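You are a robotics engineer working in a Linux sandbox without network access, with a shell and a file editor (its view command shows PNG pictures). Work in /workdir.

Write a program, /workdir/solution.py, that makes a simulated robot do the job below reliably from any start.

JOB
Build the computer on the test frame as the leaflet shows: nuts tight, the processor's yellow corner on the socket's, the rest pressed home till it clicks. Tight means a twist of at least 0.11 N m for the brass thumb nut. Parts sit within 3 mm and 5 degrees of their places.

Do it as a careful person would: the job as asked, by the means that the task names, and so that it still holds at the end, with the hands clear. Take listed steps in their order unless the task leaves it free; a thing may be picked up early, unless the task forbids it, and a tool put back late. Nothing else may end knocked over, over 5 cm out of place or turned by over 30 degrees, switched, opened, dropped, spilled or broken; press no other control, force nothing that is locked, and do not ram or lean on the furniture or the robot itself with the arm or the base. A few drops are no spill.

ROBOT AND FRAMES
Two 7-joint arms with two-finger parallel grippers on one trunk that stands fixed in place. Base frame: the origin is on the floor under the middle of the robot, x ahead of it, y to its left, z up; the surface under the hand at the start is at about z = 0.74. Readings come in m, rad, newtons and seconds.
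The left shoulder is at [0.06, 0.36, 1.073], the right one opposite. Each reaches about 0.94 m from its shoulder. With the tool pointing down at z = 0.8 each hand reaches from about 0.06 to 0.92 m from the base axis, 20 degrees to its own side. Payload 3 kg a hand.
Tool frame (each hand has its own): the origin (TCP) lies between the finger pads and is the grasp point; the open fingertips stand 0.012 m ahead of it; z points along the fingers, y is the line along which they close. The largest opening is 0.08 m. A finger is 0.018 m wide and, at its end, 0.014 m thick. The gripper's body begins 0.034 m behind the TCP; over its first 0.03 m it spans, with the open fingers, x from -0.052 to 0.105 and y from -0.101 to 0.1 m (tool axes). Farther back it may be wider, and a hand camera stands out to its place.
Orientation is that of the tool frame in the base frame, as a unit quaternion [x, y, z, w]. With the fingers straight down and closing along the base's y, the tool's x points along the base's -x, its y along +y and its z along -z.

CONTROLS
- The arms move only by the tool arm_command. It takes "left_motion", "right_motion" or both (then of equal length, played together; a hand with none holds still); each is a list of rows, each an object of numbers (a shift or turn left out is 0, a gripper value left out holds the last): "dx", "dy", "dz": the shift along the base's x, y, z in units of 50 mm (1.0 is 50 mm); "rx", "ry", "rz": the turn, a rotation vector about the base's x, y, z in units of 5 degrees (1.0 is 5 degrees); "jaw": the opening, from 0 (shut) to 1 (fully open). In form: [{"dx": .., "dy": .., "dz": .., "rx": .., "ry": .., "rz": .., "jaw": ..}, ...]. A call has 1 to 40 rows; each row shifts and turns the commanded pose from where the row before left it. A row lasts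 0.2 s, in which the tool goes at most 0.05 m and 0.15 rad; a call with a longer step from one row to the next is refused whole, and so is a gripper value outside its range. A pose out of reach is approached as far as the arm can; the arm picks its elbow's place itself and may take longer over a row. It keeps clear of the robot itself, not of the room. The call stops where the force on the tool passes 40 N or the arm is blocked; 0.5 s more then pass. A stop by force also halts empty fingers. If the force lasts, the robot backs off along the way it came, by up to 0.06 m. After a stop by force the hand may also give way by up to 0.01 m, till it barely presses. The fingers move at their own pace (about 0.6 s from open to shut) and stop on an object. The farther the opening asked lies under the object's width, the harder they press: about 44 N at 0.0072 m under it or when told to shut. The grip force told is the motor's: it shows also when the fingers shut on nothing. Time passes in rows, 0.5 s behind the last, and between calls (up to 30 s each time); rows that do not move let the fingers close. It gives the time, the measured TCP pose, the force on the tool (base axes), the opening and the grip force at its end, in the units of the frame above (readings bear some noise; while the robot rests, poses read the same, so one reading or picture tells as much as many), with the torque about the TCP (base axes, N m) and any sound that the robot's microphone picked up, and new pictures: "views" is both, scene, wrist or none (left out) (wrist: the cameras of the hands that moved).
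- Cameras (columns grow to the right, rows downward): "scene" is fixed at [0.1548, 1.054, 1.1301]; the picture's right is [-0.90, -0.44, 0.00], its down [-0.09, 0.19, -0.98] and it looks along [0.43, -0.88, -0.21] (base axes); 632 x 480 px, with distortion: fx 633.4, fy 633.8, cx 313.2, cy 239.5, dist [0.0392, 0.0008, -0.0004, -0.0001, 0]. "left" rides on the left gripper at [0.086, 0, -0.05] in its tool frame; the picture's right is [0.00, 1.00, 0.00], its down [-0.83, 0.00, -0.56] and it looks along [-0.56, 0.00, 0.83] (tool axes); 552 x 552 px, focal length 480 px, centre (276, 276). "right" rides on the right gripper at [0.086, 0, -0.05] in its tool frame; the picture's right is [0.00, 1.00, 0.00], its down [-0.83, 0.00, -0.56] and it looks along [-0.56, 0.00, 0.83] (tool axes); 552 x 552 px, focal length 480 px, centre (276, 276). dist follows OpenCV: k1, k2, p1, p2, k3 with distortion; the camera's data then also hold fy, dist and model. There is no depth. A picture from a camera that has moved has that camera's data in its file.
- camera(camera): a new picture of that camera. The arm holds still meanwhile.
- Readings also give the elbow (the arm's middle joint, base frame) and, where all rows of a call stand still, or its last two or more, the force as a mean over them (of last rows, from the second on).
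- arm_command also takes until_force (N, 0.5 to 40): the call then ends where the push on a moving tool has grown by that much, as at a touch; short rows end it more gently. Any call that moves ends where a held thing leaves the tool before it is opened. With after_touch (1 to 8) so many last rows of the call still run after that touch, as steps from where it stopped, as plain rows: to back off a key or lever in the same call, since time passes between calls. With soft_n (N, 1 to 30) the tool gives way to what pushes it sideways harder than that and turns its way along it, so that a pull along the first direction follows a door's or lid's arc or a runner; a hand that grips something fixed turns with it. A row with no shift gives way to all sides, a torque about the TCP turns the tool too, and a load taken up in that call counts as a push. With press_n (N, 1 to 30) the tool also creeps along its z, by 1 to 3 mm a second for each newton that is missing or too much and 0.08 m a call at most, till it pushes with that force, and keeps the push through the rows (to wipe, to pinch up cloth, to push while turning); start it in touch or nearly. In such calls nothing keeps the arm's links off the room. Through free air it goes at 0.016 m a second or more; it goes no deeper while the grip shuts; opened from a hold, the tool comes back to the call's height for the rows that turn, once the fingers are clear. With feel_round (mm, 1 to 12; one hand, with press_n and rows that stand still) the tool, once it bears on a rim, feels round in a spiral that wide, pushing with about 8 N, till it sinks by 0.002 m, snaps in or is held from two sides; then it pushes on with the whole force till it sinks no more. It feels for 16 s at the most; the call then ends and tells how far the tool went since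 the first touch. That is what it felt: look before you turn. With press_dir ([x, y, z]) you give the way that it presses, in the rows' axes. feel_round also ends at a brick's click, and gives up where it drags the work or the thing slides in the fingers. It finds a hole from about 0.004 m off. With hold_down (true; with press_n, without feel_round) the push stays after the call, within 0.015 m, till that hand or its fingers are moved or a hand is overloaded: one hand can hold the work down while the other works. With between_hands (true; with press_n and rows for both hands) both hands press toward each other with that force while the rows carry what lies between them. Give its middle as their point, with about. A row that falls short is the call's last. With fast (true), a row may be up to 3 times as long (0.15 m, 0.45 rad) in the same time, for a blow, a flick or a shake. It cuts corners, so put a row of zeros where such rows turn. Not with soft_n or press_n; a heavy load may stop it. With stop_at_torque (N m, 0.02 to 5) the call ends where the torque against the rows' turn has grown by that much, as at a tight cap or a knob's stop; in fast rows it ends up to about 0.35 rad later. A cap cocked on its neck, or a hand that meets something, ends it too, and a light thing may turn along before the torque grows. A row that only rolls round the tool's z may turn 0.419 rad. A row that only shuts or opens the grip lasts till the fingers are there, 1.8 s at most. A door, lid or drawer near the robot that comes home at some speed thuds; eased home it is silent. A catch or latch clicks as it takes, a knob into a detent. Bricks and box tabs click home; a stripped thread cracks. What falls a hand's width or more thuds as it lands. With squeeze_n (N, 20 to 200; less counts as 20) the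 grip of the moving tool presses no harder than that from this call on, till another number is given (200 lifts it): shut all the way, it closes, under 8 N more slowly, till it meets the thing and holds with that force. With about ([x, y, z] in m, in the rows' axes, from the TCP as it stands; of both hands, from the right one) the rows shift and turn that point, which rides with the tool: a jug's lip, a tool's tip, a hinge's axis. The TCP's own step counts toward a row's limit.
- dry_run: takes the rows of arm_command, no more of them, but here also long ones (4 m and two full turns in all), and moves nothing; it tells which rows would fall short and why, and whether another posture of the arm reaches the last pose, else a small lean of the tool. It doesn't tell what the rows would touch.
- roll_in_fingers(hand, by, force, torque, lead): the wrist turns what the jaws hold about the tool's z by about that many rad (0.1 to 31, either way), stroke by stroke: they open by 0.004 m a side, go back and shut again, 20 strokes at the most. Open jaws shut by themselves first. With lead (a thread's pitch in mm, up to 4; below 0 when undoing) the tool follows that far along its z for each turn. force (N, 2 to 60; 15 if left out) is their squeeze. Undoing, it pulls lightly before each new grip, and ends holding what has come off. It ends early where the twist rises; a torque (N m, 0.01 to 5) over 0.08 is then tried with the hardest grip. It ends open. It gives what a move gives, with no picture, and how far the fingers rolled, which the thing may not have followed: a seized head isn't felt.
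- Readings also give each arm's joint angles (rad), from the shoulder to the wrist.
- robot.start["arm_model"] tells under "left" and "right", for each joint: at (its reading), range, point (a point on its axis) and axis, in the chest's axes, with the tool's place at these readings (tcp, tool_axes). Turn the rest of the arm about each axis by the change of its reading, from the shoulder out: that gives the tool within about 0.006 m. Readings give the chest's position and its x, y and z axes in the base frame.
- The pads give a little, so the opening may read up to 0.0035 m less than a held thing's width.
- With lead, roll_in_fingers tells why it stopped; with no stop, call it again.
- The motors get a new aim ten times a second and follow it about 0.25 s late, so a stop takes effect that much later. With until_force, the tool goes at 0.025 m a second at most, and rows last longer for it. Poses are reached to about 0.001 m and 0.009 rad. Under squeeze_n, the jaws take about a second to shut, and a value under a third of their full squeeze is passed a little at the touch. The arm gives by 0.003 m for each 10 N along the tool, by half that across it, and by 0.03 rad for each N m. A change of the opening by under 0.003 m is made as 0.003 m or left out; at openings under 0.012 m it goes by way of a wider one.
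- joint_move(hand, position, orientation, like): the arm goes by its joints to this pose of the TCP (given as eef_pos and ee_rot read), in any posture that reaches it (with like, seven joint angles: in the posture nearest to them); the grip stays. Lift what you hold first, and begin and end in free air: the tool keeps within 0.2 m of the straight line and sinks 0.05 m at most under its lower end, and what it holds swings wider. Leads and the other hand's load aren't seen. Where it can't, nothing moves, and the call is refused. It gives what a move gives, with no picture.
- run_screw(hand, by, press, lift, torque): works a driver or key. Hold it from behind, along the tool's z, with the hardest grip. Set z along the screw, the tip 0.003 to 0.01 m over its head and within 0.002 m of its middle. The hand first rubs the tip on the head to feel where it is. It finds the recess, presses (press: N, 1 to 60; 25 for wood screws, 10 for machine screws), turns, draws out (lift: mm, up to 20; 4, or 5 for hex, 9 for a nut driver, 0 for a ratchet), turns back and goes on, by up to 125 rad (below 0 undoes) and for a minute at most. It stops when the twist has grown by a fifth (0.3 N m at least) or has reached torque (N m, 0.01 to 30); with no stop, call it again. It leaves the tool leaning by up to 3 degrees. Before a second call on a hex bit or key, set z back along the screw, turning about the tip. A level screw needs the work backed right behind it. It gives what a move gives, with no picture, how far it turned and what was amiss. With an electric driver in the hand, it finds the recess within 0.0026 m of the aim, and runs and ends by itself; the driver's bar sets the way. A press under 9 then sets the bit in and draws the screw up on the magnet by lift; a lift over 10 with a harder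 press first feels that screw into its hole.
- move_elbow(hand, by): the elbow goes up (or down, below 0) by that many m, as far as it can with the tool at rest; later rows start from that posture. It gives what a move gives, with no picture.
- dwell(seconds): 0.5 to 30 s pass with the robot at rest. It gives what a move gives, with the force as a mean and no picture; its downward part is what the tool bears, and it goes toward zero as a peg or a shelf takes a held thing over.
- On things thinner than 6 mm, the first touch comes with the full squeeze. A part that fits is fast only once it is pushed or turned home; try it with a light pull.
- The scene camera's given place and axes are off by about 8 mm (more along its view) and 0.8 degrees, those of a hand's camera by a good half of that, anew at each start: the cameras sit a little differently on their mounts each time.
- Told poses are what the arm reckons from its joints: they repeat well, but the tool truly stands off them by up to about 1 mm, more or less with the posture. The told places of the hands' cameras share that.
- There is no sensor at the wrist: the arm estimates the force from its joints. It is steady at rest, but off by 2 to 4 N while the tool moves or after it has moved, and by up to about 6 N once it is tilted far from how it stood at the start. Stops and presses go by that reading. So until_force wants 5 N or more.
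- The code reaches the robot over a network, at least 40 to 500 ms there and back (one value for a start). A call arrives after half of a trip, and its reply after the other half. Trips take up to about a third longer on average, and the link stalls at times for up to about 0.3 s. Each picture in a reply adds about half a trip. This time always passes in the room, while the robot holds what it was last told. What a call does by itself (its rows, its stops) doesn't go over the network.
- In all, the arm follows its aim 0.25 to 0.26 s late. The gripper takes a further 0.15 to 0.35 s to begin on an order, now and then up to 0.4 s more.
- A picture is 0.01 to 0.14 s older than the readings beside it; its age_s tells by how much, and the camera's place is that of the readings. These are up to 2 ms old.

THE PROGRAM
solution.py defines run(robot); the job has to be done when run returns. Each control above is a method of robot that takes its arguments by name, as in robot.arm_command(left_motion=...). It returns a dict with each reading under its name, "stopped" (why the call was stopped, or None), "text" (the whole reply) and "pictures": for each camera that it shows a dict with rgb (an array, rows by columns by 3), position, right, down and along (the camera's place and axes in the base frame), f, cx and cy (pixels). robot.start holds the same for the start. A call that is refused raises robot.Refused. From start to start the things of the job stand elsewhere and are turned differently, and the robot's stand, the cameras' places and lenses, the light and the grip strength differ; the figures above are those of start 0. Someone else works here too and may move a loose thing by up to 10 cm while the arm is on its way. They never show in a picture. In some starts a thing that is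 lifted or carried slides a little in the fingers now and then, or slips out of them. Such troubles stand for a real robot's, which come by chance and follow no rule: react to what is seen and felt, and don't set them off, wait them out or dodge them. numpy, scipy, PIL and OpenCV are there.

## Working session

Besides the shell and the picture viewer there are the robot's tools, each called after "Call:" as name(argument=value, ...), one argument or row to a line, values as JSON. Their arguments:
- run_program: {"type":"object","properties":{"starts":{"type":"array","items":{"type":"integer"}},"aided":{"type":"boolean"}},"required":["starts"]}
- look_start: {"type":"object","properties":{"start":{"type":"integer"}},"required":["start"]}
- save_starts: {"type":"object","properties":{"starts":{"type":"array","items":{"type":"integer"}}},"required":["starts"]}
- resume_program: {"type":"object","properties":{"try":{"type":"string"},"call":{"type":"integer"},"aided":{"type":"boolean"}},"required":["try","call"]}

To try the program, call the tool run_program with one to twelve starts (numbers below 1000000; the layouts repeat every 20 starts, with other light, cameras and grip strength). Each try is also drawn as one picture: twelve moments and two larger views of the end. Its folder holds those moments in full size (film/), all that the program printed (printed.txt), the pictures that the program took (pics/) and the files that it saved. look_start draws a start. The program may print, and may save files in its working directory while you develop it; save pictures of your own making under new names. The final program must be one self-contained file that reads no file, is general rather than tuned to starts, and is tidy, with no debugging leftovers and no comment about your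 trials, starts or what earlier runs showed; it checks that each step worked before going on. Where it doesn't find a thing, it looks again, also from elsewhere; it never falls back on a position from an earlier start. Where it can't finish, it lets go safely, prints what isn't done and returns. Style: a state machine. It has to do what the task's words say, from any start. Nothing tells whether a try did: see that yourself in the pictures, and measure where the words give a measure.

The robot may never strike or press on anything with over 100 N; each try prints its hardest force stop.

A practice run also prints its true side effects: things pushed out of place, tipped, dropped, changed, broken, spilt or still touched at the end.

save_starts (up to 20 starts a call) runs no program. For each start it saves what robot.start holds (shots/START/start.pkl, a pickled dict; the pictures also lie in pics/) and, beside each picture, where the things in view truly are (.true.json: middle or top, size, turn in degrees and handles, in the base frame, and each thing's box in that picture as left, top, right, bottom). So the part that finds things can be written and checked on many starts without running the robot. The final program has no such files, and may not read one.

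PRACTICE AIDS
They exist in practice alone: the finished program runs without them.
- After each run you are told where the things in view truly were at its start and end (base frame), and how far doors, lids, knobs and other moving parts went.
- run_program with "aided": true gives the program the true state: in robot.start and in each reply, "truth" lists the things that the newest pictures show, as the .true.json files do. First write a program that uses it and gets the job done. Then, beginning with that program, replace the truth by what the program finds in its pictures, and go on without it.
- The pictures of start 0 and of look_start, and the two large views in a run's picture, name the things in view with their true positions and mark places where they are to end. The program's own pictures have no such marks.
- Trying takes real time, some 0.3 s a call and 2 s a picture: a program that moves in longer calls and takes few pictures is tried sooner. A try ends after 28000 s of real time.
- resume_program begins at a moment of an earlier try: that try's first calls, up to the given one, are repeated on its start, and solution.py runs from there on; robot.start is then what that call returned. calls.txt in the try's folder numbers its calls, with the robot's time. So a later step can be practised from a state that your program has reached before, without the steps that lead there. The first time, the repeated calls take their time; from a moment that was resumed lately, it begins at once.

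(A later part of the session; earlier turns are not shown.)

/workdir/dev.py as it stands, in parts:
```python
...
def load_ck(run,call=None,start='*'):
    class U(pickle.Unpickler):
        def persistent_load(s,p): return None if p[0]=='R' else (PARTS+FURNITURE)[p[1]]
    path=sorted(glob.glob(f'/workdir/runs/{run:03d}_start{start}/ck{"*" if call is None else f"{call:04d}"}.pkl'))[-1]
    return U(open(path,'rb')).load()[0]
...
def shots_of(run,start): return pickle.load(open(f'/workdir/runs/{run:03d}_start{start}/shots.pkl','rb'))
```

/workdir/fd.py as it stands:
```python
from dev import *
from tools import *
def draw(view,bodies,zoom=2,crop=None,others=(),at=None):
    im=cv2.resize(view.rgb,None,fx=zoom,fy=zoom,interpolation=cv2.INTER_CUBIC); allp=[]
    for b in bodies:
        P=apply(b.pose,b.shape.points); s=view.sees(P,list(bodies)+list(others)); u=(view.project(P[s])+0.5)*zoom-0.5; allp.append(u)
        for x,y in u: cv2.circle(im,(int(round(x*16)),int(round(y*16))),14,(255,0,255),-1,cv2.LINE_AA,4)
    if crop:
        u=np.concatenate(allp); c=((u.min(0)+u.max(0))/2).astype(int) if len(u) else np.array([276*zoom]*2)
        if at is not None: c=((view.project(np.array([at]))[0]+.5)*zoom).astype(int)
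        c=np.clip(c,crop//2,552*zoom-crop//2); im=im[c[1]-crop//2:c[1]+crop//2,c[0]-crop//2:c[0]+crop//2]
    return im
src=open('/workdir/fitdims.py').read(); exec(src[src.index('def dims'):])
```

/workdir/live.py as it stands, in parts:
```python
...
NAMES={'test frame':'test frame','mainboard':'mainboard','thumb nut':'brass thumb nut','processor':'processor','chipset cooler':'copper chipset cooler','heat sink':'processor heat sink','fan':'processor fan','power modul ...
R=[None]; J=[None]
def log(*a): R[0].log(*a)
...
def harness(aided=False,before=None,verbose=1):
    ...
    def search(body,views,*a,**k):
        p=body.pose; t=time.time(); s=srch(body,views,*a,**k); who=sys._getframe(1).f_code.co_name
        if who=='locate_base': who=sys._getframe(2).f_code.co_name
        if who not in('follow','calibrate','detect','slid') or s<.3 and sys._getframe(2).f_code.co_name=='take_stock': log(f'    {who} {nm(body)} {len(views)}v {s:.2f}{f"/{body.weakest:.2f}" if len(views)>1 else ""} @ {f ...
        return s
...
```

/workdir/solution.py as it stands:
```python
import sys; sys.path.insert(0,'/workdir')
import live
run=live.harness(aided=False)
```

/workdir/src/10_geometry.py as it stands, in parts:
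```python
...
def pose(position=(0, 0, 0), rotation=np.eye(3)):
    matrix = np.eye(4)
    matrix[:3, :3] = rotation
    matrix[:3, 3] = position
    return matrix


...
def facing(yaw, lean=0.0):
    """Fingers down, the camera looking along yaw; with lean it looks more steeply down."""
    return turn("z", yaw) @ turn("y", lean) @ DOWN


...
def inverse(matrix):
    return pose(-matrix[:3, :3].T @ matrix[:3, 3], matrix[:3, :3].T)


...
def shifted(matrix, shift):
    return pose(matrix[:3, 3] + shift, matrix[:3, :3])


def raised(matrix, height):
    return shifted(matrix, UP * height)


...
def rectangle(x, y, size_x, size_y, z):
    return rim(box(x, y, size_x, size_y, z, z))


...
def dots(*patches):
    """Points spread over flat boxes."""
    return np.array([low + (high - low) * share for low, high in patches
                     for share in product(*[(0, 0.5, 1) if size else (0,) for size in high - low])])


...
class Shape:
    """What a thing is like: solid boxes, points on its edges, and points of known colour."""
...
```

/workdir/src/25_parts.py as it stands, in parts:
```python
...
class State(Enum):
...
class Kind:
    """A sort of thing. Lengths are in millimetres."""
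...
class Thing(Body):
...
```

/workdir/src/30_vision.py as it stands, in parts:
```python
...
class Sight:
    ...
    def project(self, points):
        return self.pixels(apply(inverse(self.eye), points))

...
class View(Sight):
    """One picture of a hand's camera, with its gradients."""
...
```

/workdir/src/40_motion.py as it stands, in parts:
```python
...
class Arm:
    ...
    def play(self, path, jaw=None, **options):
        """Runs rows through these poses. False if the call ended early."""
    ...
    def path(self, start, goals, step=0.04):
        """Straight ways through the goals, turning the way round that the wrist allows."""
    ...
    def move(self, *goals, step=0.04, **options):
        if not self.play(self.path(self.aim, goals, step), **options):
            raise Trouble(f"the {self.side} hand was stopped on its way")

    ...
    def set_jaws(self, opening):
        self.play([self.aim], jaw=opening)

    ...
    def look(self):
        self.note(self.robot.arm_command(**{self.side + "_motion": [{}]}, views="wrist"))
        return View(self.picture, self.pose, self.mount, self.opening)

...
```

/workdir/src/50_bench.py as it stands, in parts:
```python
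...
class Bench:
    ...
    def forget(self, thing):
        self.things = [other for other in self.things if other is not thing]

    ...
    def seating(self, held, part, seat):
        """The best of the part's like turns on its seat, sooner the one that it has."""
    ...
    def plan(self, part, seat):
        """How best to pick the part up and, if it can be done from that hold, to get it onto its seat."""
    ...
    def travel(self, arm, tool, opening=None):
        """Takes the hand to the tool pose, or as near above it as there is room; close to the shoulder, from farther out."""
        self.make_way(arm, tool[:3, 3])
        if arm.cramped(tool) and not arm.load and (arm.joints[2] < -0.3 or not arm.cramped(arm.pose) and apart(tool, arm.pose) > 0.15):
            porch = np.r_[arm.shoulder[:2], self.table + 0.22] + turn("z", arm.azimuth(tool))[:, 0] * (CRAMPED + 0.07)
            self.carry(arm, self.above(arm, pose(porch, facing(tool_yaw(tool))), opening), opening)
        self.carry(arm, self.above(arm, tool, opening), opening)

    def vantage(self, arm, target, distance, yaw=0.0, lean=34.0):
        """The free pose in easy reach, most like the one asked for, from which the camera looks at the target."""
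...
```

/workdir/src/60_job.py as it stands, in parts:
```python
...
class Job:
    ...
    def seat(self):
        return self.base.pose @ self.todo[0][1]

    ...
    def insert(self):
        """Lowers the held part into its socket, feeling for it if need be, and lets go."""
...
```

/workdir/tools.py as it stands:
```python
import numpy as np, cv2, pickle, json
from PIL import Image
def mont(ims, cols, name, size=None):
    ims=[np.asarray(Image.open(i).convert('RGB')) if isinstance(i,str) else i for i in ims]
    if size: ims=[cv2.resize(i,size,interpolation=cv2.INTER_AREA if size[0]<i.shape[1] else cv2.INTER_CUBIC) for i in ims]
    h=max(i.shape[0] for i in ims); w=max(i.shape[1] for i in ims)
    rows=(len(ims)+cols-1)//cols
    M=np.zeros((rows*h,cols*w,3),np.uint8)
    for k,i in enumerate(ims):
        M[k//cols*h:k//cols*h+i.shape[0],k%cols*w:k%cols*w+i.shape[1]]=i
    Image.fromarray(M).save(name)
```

View /workdir/v.png

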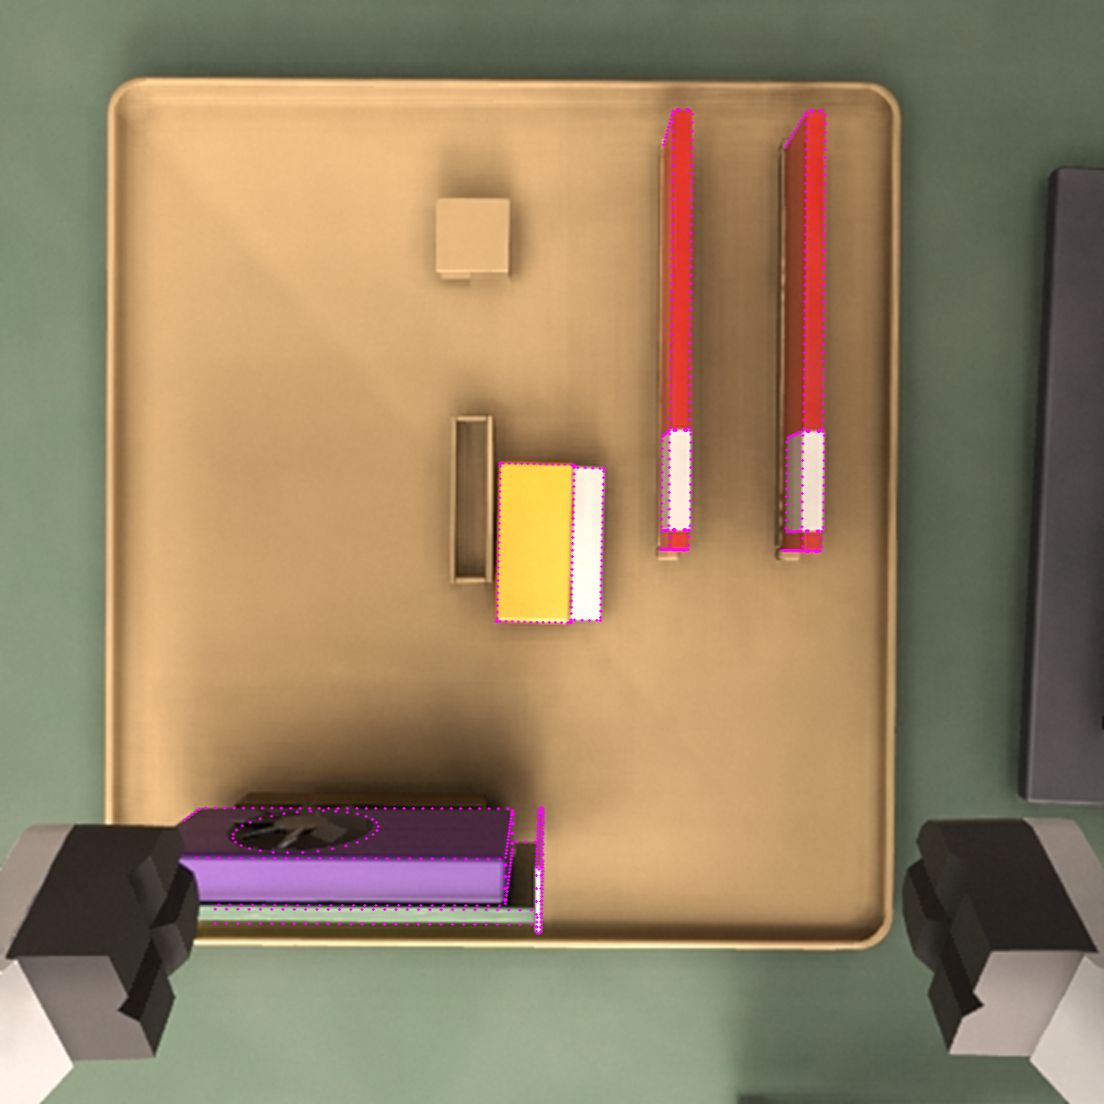

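```bash
cd /workdir && cp -r src src_034 && cat > stub_drop.py <<'E'
import sys,os,re; sys.path.insert(0,'/workdir')
import live
from live import *
start=int(re.search(r'start(\d+)',os.getcwd())[1]); rng=np.random.default_rng(start)
ins=Job.insert
def drop(j):
    b,arm,part=j.bench,j.arm,j.part; kind=part.kind
    if kind is BOARD: return ins(j)
    goal=raised(j.base.pose@j.on_base@inverse(arm.grip),(kind.rim+45)*MM) if j.plan.seating.arm is arm else pose(j.seat[:3,3]+UP*.08,arm.pose[:3,:3])
    flip=start%2 and kind in(PROCESSOR,FAN,SINK,COOLER) or start%2 and kind is NUT and len(j.todo)%2
    try:
        if flip:
            T=pose([rng.uniform(.5,.6),j.base.pose[1,3]+arm.sign*rng.uniform(.18,.3),.74+.17],facing(90*arm.sign))
            b.travel(arm,T); T=pose(T[:3,3],facing(90*arm.sign,104)); arm.move(T); arm.move(raised(T,-.02))
            arm.load=None; arm.set_jaws(.08); at=arm.pose[:3,3]; arm.move(raised(T,.05)); arm.move(pose(T[:3,3]+UP*.05,facing(90*arm.sign)))
        else:
            s=rng.uniform(.35,1); T=shifted(goal,(arm.pose[:3,3]-goal[:3,3])*[1,1,0]*(1-s)); b.travel(arm,T)
            arm.load=None; arm.play(arm.path(arm.aim,[shifted(arm.aim,np.r_[rng.normal(size=2)*.02,.0])],.004),jaw=.08); at=arm.pose[:3,3]; arm.move(raised(arm.aim,.08))
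    except Trouble as e:
        log('drop trouble',e); arm.load=None; arm.set_jaws(.08); at=arm.pose[:3,3]; arm.move(raised(arm.aim,.08))
    b.forget(part); j.todo.pop(0); j.part=None
    at=np.r_[at[:2],.75]; R[0].tag='far:'+kind.name
    def shoot(target,d,lean):
        for aside,yaw in((0,0),(.2,20),(-.2,-20)):
            T=b.vantage(arm,target,d,yaw,lean-abs(yaw))
            if T is not None: b.travel(arm,T,.08); arm.look()
    shoot(at,.3,30)
    known=[t.middle for t in b.all(kind)]+DONE
    ts=[t for t in R[0].truth if t['name']==NAMES[kind.name] and all(np.linalg.norm(np.array(t['centre'])-k)>.008 for k in known)]
    if ts:
        t=min(ts,key=lambda t:np.linalg.norm(np.array(t['centre'])-at)); c=np.array(t['centre']); DONE.append(c)
        log('DROPPED',kind.name,'from',at,t)
        r=part.radius; o=Thing(LEAFLET,pose(c)); o.kind=Kind('junk',kind.shape); o.shape=Shape([box(0,0,2e3*r,2e3*r,-10,min(1e3*r,25))],rectangle(0,0,9,9,0),grey=dots(box(0,0,1,1,0,0)))
        b.things.append(o); R[0].tag='near:'+kind.name; shoot(c,.13+1.2*r,25)
    else: log('DROPPED',kind.name,'not seen')
    return State.CHOOSE
DONE=[]
Job.insert=drop; Job.hand_over=drop
run=live.harness(aided=False)
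E
cp stub_drop.py solution.py
```

```text
(no output)
```

Call:
run_program(
  starts=[20,23,29,24],
  aided=true,
)

```text
start 20: the program ran to its end; ended at 1104 s after 540 calls; force stops 0; side effects: none; picture: runs/035_start20/film.png
truly, at the start (base frame, m): test frame middle [0.691, -0.006, 0.758], turned -180.0 degrees; mainboard middle [0.622, 0.233, 0.77], turned -88.0 degrees; processor middle [0.548, -0.305, 0.755], turned -92.0 degrees; brass thumb nut middle [0.749, 0.327, 0.752], turned -88.0 degrees; brass thumb nut middle [0.751, 0.272, 0.752], turned -88.0 degrees; brass thumb nut middle [0.753, 0.217, 0.752], turned -88.0 degrees; brass thumb nut middle [0.755, 0.162, 0.752], turned -88.0 degrees; processor heat sink middle [0.546, -0.38, 0.762], turned -92.0 degrees; processor fan middle [0.636, -0.383, 0.751], turned -92.0 degrees; copper chipset cooler middle [0.717, -0.216, 0.752], turned -92.0 degrees; yellow power module middle [0.634, -0.308, 0.761], turned -92.0 degrees; red memory module middle [0.587, -0.201, 0.761], turned -92.0 degrees; red memory module middle [0.586, -0.241, 0.761], turned -92.0 degrees; purple graphics card middle [0.74, -0.347, 0.78], turned -92.0 degrees; black mainboard tray middle [0.651, 0.254, 0.746], turned -88.0 degrees; beige component tray middle [0.639, -0.298, 0.749], turned -92.0 degrees
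truly, at the end (base frame, m): test frame middle [0.691, -0.006, 0.758], turned -180.0 degrees; mainboard middle [0.691, -0.006, 0.781], turned -89.0 degrees; brass thumb nut middle [0.491, 0.019, 0.747], turned -145.0 degrees; processor fan middle [0.689, -0.084, 0.783], turned -89.0 degrees; yellow power module middle [0.564, 0.161, 0.761], turned -92.0 degrees; red memory module middle [0.587, -0.201, 0.761], turned -92.0 degrees; red memory module middle [0.586, -0.241, 0.761], turned -92.0 degrees; purple graphics card middle [0.74, -0.347, 0.78], turned -92.0 degrees; black mainboard tray middle [0.652, 0.254, 0.746], turned -88.0 degrees; beige component tray middle [0.639, -0.298, 0.749], turned -92.0 degrees
Not done: power module, memory module, memory module, graphics card. Last trouble: the thumb nut is not where it was.

start 23: the program ran to its end; ended at 1339 s after 623 calls; force stops 0; side effects: none; picture: runs/035_start23/film.png
truly, at the start (base frame, m): test frame middle [0.483, -0.066, 0.758], turned -78.0 degrees; mainboard middle [0.429, 0.279, 0.77], turned 166.0 degrees; processor middle [0.386, -0.349, 0.755], turned -91.0 degrees; brass thumb nut middle [0.596, 0.288, 0.752], turned -95.0 degrees; brass thumb nut middle [0.591, 0.234, 0.752], turned -95.0 degrees; brass thumb nut middle [0.586, 0.179, 0.752], turned -95.0 degrees; brass thumb nut middle [0.581, 0.124, 0.752], turned -95.0 degrees; processor heat sink middle [0.386, -0.424, 0.762], turned -91.0 degrees; processor fan middle [0.476, -0.426, 0.751], turned -91.0 degrees; copper chipset cooler middle [0.554, -0.257, 0.752], turned -91.0 degrees; yellow power module middle [0.472, -0.351, 0.761], turned -91.0 degrees; red memory module middle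 [0.424, -0.245, 0.761], turned -91.0 degrees; red memory module middle [0.424, -0.285, 0.761], turned -91.0 degrees; purple graphics card middle [0.58, -0.388, 0.78], turned -91.0 degrees; beige component tray middle [0.478, -0.341, 0.749], turned -91.0 degrees; black mainboard tray middle [0.49, 0.228, 0.746], turned -95.0 degrees
truly, at the end (base frame, m): test frame middle [0.483, -0.066, 0.758], turned -78.0 degrees; mainboard middle [0.483, -0.066, 0.781], turned -77.0 degrees; processor middle [0.5, -0.32, 0.746], turned 13.0 degrees; brass thumb nut middle [0.61, 0.104, 0.751], turned 155.0 degrees; brass thumb nut middle [0.642, -0.044, 0.748], turned 9.0 degrees; brass thumb nut middle [0.561, 0.104, 0.751], turned 102.0 degrees; brass thumb nut middle [0.431, 0.019, 0.76], turned -58.0 degrees; processor heat sink middle [0.589, -0.304, 0.772], turned -88.0 degrees; processor fan middle [0.528, -0.288, 0.763], turned -86.0 degrees; copper chipset cooler middle [0.506, -0.265, 0.752], turned -90.0 degrees; red memory module middle [0.482, -0.135, 0.779], turned -77.0 degrees; red memory module middle [0.423, -0.286, 0.761], turned -91.0 degrees; purple graphics card middle [0.58, -0.389, 0.78], turned -91.0 degrees; beige component tray middle [0.478, -0.342, 0.749], turned -91.0 degrees; black mainboard tray middle [0.49, 0.228, 0.746], turned -95.0 degrees
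Not done: memory module, graphics card. Last trouble: the heat sink is not where it was.

start 29: the program ran to its end; ended at 1276 s after 558 calls; force stops 0; side effects: none; picture: runs/035_start29/film.png
truly, at the start (base frame, m): test frame middle [0.443, -0.018, 0.758], turned 77.0 degrees; mainboard middle [0.39, 0.306, 0.77], turned 157.0 degrees; processor middle [0.362, -0.307, 0.755], turned -89.0 degrees; brass thumb nut middle [0.554, 0.359, 0.752], turned -93.0 degrees; brass thumb nut middle [0.551, 0.304, 0.752], turned -93.0 degrees; brass thumb nut middle [0.549, 0.249, 0.752], turned -93.0 degrees; brass thumb nut middle [0.546, 0.194, 0.752], turned -93.0 degrees; processor heat sink middle [0.364, -0.382, 0.762], turned -89.0 degrees; processor fan middle [0.454, -0.381, 0.751], turned -89.0 degrees; copper chipset cooler middle [0.527, -0.21, 0.752], turned -89.0 degrees; yellow power module middle [0.448, -0.306, 0.761], turned -89.0 degrees; red memory module middle [0.397, -0.202, 0.761], turned -89.0 degrees; red memory module middle [0.398, -0.242, 0.761], turned -89.0 degrees; purple graphics card middle [0.557, -0.34, 0.78], turned -89.0 degrees; computer leaflet middle [0.732, -0.016, 0.873], turned -89.0 degrees; black mainboard tray middle [0.451, 0.293, 0.746], turned -93.0 degrees
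truly, at the end (base frame, m): test frame middle [0.443, -0.018, 0.758], turned 77.0 degrees; mainboard middle [0.443, -0.018, 0.781], turned -103.0 degrees; processor middle [0.573, -0.264, 0.75], turned -116.0 degrees; brass thumb nut middle [0.504, 0.232, 0.751], turned 2.0 degrees; brass thumb nut middle [0.535, 0.128, 0.748], turned 18.0 degrees; brass thumb nut middle [0.572, 0.332, 0.751], turned -4.0 degrees; brass thumb nut middle [0.485, 0.144, 0.748], turned -77.0 degrees; processor heat sink middle [0.558, -0.127, 0.768], turned 90.0 degrees; processor fan middle [0.572, -0.196, 0.756], turned -165.0 degrees; copper chipset cooler middle [0.754, 0.202, 0.754], turned 106.0 degrees; yellow power module middle [0.444, -0.224, 0.761], turned -103.0 degrees; red memory module middle [0.423, -0.135, 0.748], turned 77.0 degrees; red memory module middle [0.425, -0.151, 0.75], turned -106.0 degrees; purple graphics card middle [0.364, -0.091, 0.779], turned -78.0 degrees; beige component tray middle [0.453, -0.296, 0.749], turned -89.0 degrees; black mainboard tray middle [0.451, 0.293, 0.746], turned -93.0 degrees
The computer is built.

start 24: the program ran to its end; ended at 1138 s after 512 calls; force stops 0; side effects: none; picture: runs/035_start24/film.png
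truly, at the start (base frame, m): test frame middle [0.365, -0.16, 0.758], turned -177.0 degrees; mainboard middle [0.38, 0.165, 0.77], turned -173.0 degrees; processor middle [0.313, -0.445, 0.755], turned -93.0 degrees; brass thumb nut middle [0.49, 0.196, 0.752], turned -85.0 degrees; brass thumb nut middle [0.494, 0.141, 0.752], turned -85.0 degrees; brass thumb nut middle [0.499, 0.086, 0.752], turned -85.0 degrees; brass thumb nut middle [0.503, 0.031, 0.752], turned -85.0 degrees; processor heat sink middle [0.31, -0.519, 0.762], turned -93.0 degrees; processor fan middle [0.4, -0.524, 0.751], turned -93.0 degrees; copper chipset cooler middle [0.483, -0.357, 0.752], turned -93.0 degrees; yellow power module middle [0.399, -0.449, 0.761], turned -93.0 degrees; red memory module middle [0.354, -0.341, 0.761], turned -93.0 degrees; red memory module middle [0.352, -0.381, 0.761], turned -93.0 degrees; purple graphics card middle [0.505, -0.489, 0.78], turned -93.0 degrees; computer leaflet middle [0.683, -0.115, 0.873], turned -94.0 degrees; beige component tray middle [0.404, -0.439, 0.749], turned -93.0 degrees
truly, at the end (base frame, m): test frame middle [0.365, -0.16, 0.758], turned -177.0 degrees; mainboard middle [0.365, -0.16, 0.781], turned -87.0 degrees; processor middle [0.387, -0.154, 0.774], turned -85.0 degrees; brass thumb nut middle [0.348, -0.172, 0.773], turned -178.0 degrees; brass thumb nut middle [0.513, -0.177, 0.747], turned -78.0 degrees; brass thumb nut middle [0.455, -0.026, 0.748], turned -107.0 degrees; brass thumb nut middle [0.38, -0.042, 0.748], turned -64.0 degrees; processor heat sink middle [0.352, -0.29, 0.766], turned -87.0 degrees; processor fan middle [0.449, -0.3, 0.757], turned -151.0 degrees; copper chipset cooler middle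 [0.369, -0.2, 0.781], turned 94.0 degrees; yellow power module middle [0.367, 0.116, 0.761], turned -5.0 degrees; red memory module middle [0.354, -0.341, 0.761], turned -93.0 degrees; red memory module middle [0.352, -0.381, 0.761], turned -93.0 degrees; purple graphics card middle [0.505, -0.489, 0.78], turned -93.0 degrees; black mainboard tray middle [0.396, 0.117, 0.746], turned -85.0 degrees; beige component tray middle [0.404, -0.439, 0.749], turned -93.0 degrees
Not done: power module, memory module, memory module, graphics card. Last trouble: None.
```

```bash
cd /workdir; for s in 20 23 29 24; do echo == $s; grep -E "DROPPED|drop trouble|TROUBLE|heard: th" runs/035_start$s/log.txt | sed -E "s/'(size|box|top|handles)': \[[^]]*\],?//g; s/^#.*heard/heard/" | cut -c1-220; done
```

```text
== 20
!! TROUBLE pick the thumb nut is not where it was
DROPPED thumb nut from [0.7025 0.1672 0.75  ] {'name': 'brass thumb nut', 'centre': [0.683, 0.145, 0.752],  'yaw': -104.0, 'tilt': 0, 'foot_top_z': [0.744, 0.76]}
DROPPED thumb nut from [0.7701 0.1244 0.75  ] {'name': 'brass thumb nut', 'centre': [0.763, 0.162, 0.751],  'yaw': 2.0, 'tilt': 90, 'foot_top_z': [0.741, 0.762]}
DROPPED thumb nut from [0.6135 0.0573 0.75  ] {'name': 'brass thumb nut', 'centre': [0.629, 0.074, 0.774],  'yaw': -24.0, 'tilt': 0, 'foot_top_z': [0.766, 0.782]}
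DROPPED thumb nut from [0.6391 0.0016 0.75  ] {'name': 'brass thumb nut', 'centre': [0.491, 0.019, 0.747],  'yaw': -145.0, 'tilt': 90, 'foot_top_z': [0.737, 0.758]}
DROPPED processor from [ 0.6169 -0.1549  0.75  ] {'name': 'processor', 'centre': [0.635, -0.135, 0.742],  'yaw': -89.0, 'tilt': 0, 'foot_top_z': [0.74, 0.745]}
DROPPED chipset cooler from [ 0.6756 -0.0148  0.75  ] {'name': 'copper chipset cooler', 'centre': [0.659, -0.018, 0.777],  'yaw': 82.0, 'tilt': 90, 'foot_top_z': [0.766, 0.788]}
DROPPED heat sink from [ 0.6353 -0.1859  0.75  ] {'name': 'processor heat sink', 'centre': [0.637, -0.152, 0.767],  'yaw': -85.0, 'tilt': 10, 'foot_top_z': [0.744, 0.791]}
DROPPED fan from [ 0.6702 -0.0832  0.75  ] {'name': 'processor fan', 'centre': [0.689, -0.084, 0.783],  'yaw': -89.0, 'tilt': 0, 'foot_top_z': [0.776, 0.791]}
== 23
DROPPED thumb nut from [0.4326 0.0176 0.75  ] {'name': 'brass thumb nut', 'centre': [0.431, 0.019, 0.76],  'yaw': -58.0, 'tilt': 0, 'foot_top_z': [0.752, 0.768]}
heard: thud, thud
DROPPED thumb nut from [0.5115 0.1928 0.75  ] {'name': 'brass thumb nut', 'centre': [0.561, 0.119, 0.751],  'yaw': -70.0, 'tilt': 90, 'foot_top_z': [0.741, 0.762]}
DROPPED thumb nut from [ 0.5932 -0.0785  0.75  ] {'name': 'brass thumb nut', 'centre': [0.642, -0.044, 0.748],  'yaw': 9.0, 'tilt': 180, 'foot_top_z': [0.74, 0.756]}
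heard: thud
DROPPED thumb nut from [0.5718 0.1714 0.75  ] {'name': 'brass thumb nut', 'centre': [0.561, 0.104, 0.751],  'yaw': 102.0, 'tilt': 90, 'foot_top_z': [0.741, 0.762]}
heard: thud
DROPPED processor from [ 0.5409 -0.2875  0.75  ] {'name': 'processor', 'centre': [0.5, -0.319, 0.746],  'yaw': 13.0, 'tilt': 180, 'foot_top_z': [0.744, 0.749]}
heard: thud
DROPPED chipset cooler from [ 0.5064 -0.3009  0.75  ] {'name': 'copper chipset cooler', 'centre': [0.506, -0.264, 0.752],  'yaw': -90.0, 'tilt': 0, 'foot_top_z': [0.744, 0.76]}
!! TROUBLE pick the heat sink is not where it was
!! TROUBLE pick the heat sink is not where it was
heard: thud
DROPPED heat sink from [ 0.5303 -0.292   0.75  ] {'name': 'processor heat sink', 'centre': [0.588, -0.303, 0.772],  'yaw': -88.0, 'tilt': 88, 'foot_top_z': [0.743, 0.8]}
DROPPED fan from [ 0.5537 -0.3272  0.75  ] {'name': 'processor fan', 'centre': [0.528, -0.286, 0.763],  'yaw': -87.0, 'tilt': 22, 'foot_top_z': [0.743, 0.782]}
DROPPED power module from [ 0.539  -0.1986  0.75  ] {'name': 'yellow power module', 'centre': [0.487, -0.194, 0.751],  'yaw': -87.0, 'tilt': 66, 'foot_top_z': [0.738, 0.763]}
DROPPED memory module from [ 0.4785 -0.1348  0.75  ] {'name': 'red memory module', 'centre': [0.482, -0.135, 0.779],  'yaw': -77.0, 'tilt': 39, 'foot_top_z': [0.764, 0.794]}
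== 29
DROPPED thumb nut from [0.486  0.1443 0.75  ] {'name': 'brass thumb nut', 'centre': [0.485, 0.144, 0.748],  'yaw': -77.0, 'tilt': 0, 'foot_top_z': [0.74, 0.756]}
heard: thud
DROPPED thumb nut from [0.5266 0.1777 0.75  ] {'name': 'brass thumb nut', 'centre': [0.572, 0.332, 0.751],  'yaw': -4.0, 'tilt': 90, 'foot_top_z': [0.741, 0.762]}
DROPPED thumb nut from [0.5388 0.1519 0.75  ] {'name': 'brass thumb nut', 'centre': [0.535, 0.128, 0.748],  'yaw': 18.0, 'tilt': 180, 'foot_top_z': [0.74, 0.756]}
heard: thud
DROPPED thumb nut from [0.5026 0.1902 0.75  ] {'name': 'brass thumb nut', 'centre': [0.504, 0.232, 0.751],  'yaw': 2.0, 'tilt': 90, 'foot_top_z': [0.741, 0.762]}
heard: thud
DROPPED processor from [ 0.5781 -0.272   0.75  ] {'name': 'processor', 'centre': [0.574, -0.265, 0.751],  'yaw': -115.0, 'tilt': 163, 'foot_top_z': [0.743, 0.758]}
heard: thud
DROPPED chipset cooler from [0.5982 0.2658 0.75  ] {'name': 'copper chipset cooler', 'centre': [0.753, 0.206, 0.755],  'yaw': 104.0, 'tilt': 103, 'foot_top_z': [0.74, 0.771]}
drop trouble the right hand was stopped on its way
DROPPED heat sink from [ 0.5656 -0.2229  0.75  ] {'name': 'processor heat sink', 'centre': [0.558, -0.127, 0.768],  'yaw': 90.0, 'tilt': 88, 'foot_top_z': [0.739, 0.796]}
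heard: thud
DROPPED fan from [ 0.5841 -0.2483  0.75  ] {'name': 'processor fan', 'centre': [0.572, -0.196, 0.756],  'yaw': -165.0, 'tilt': 11, 'foot_top_z': [0.744, 0.769]}
DROPPED power module from [ 0.4525 -0.2135  0.75  ] {'name': 'yellow power module', 'centre': [0.444, -0.224, 0.761],  'yaw': -103.0, 'tilt': 0, 'foot_top_z': [0.744, 0.778]}
DROPPED memory module from [ 0.4859 -0.1111  0.75  ] {'name': 'red memory module', 'centre': [0.423, -0.133, 0.749],  'yaw': 78.0, 'tilt': 111, 'foot_top_z': [0.74, 0.757]}
!! TROUBLE pick the memory module is not where it was
DROPPED memory module from [ 0.3933 -0.1321  0.75  ] {'name': 'red memory module', 'centre': [0.425, -0.15, 0.75],  'yaw': -103.0, 'tilt': 74, 'foot_top_z': [0.738, 0.762]}
DROPPED graphics card from [ 0.4742 -0.0772  0.75  ] {'name': 'purple graphics card', 'centre': [0.364, -0.091, 0.779],  'yaw': -78.0, 'tilt': 86, 'foot_top_z': [0.749, 0.808]}
== 24
DROPPED thumb nut from [ 0.3861 -0.0592  0.75  ] {'name': 'brass thumb nut', 'centre': [0.38, -0.042, 0.748],  'yaw': -64.0, 'tilt': 0, 'foot_top_z': [0.74, 0.756]}
DROPPED thumb nut from [ 0.4511 -0.0303  0.75  ] {'name': 'brass thumb nut', 'centre': [0.455, -0.026, 0.748],  'yaw': -107.0, 'tilt': 0, 'foot_top_z': [0.74, 0.756]}
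DROPPED thumb nut from [ 0.4652 -0.227   0.75  ] {'name': 'brass thumb nut', 'centre': [0.513, -0.177, 0.747],  'yaw': -78.0, 'tilt': 90, 'foot_top_z': [0.737, 0.758]}
DROPPED thumb nut from [ 0.2937 -0.1935  0.75  ] {'name': 'brass thumb nut', 'centre': [0.348, -0.172, 0.773],  'yaw': -178.0, 'tilt': 90, 'foot_top_z': [0.763, 0.784]}
DROPPED processor from [ 0.3974 -0.1643  0.75  ] {'name': 'processor', 'centre': [0.387, -0.154, 0.774],  'yaw': -85.0, 'tilt': 8, 'foot_top_z': [0.769, 0.779]}
DROPPED chipset cooler from [ 0.3749 -0.216   0.75  ] {'name': 'copper chipset cooler', 'centre': [0.369, -0.2, 0.781],  'yaw': 94.0, 'tilt': 0, 'foot_top_z': [0.773, 0.789]}
DROPPED heat sink from [ 0.3391 -0.2843  0.75  ] {'name': 'processor heat sink', 'centre': [0.353, -0.29, 0.766],  'yaw': -87.0, 'tilt': 18, 'foot_top_z': [0.739, 0.792]}
DROPPED fan from [ 0.4017 -0.3138  0.75  ] {'name': 'processor fan', 'centre': [0.449, -0.3, 0.757],  'yaw': -151.0, 'tilt': 164, 'foot_top_z': [0.74, 0.773]}
```

```bash
cd /workdir && cat > mkdrop.py <<'E'
from fd import *
import ast
D=[]
for st in (20,23,29,24):
    S=shots_of(35,st); j=load_ck(35,None,st); M={a.side:a.mount for a in j.bench.arms}
    L=open(f'runs/035_start{st}/log.txt').read().split('\n')
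    far=[];cur=None
    for l in L:
        m=re.match(r'#(\d+) shot (\d+) \w+ (far|near):',l)
        if m:
            (far if m[3]=='far' else cur['near']).append(S[int(m[2])])
        if l.startswith('DROPPED') and '{' in l:
            name=l[8:l.index(' from')]; t=ast.literal_eval(l[l.index('{'):]); at=np.array(l[l.index('[')+1:l.index(']')].split(),float)
            cur=dict(start=st,name=name,truth=t,at=at,far=far,near=[],mount=M[far[0]['hand']],call=far[0]['call']); D.append(cur); far=[]
for d in D:
    cks=sorted(glob.glob(f"runs/035_start{d['start']}/ck*.pkl")); c=[int(k[-8:-4]) for k in cks if int(k[-8:-4])<=d['call']][-1]
    j=load_ck(35,c,d['start']); d['things']=[(t.kind.name,t.pose,t.shape.solids) for t in j.bench.things if t is not j.part]
pickle.dump(D,open('drops.pkl','wb'))
ims=[]
for i,d in enumerate(D):
    s=d['near'][0]; v=View(s,s['tool'],d['mount'],s['width']); u=v.project(np.array([d['truth']['centre']]))[0].astype(int)
    h={'thumb nut':50,'memory module':190,'graphics card':190}.get(d['name'],110); u=np.clip(u,h,552-h)
    im=cv2.resize(v.rgb[u[1]-h:u[1]+h,u[0]-h:u[0]+h],(300,300),interpolation=cv2.INTER_CUBIC); cv2.putText(im,f"{i} t{d['truth']['tilt']}",(3,16),0,.55,(255,0,255),2); ims.append((d['name'],im))
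print(len(D))
mont([im for n,im in ims if n=='thumb nut'],4,'v.png'); mont([im for n,im in sorted(ims,key=lambda x:x[0]) if n!='thumb nut'],5,'m.png')
E
python3 mkdrop.py
```

```text
38
```

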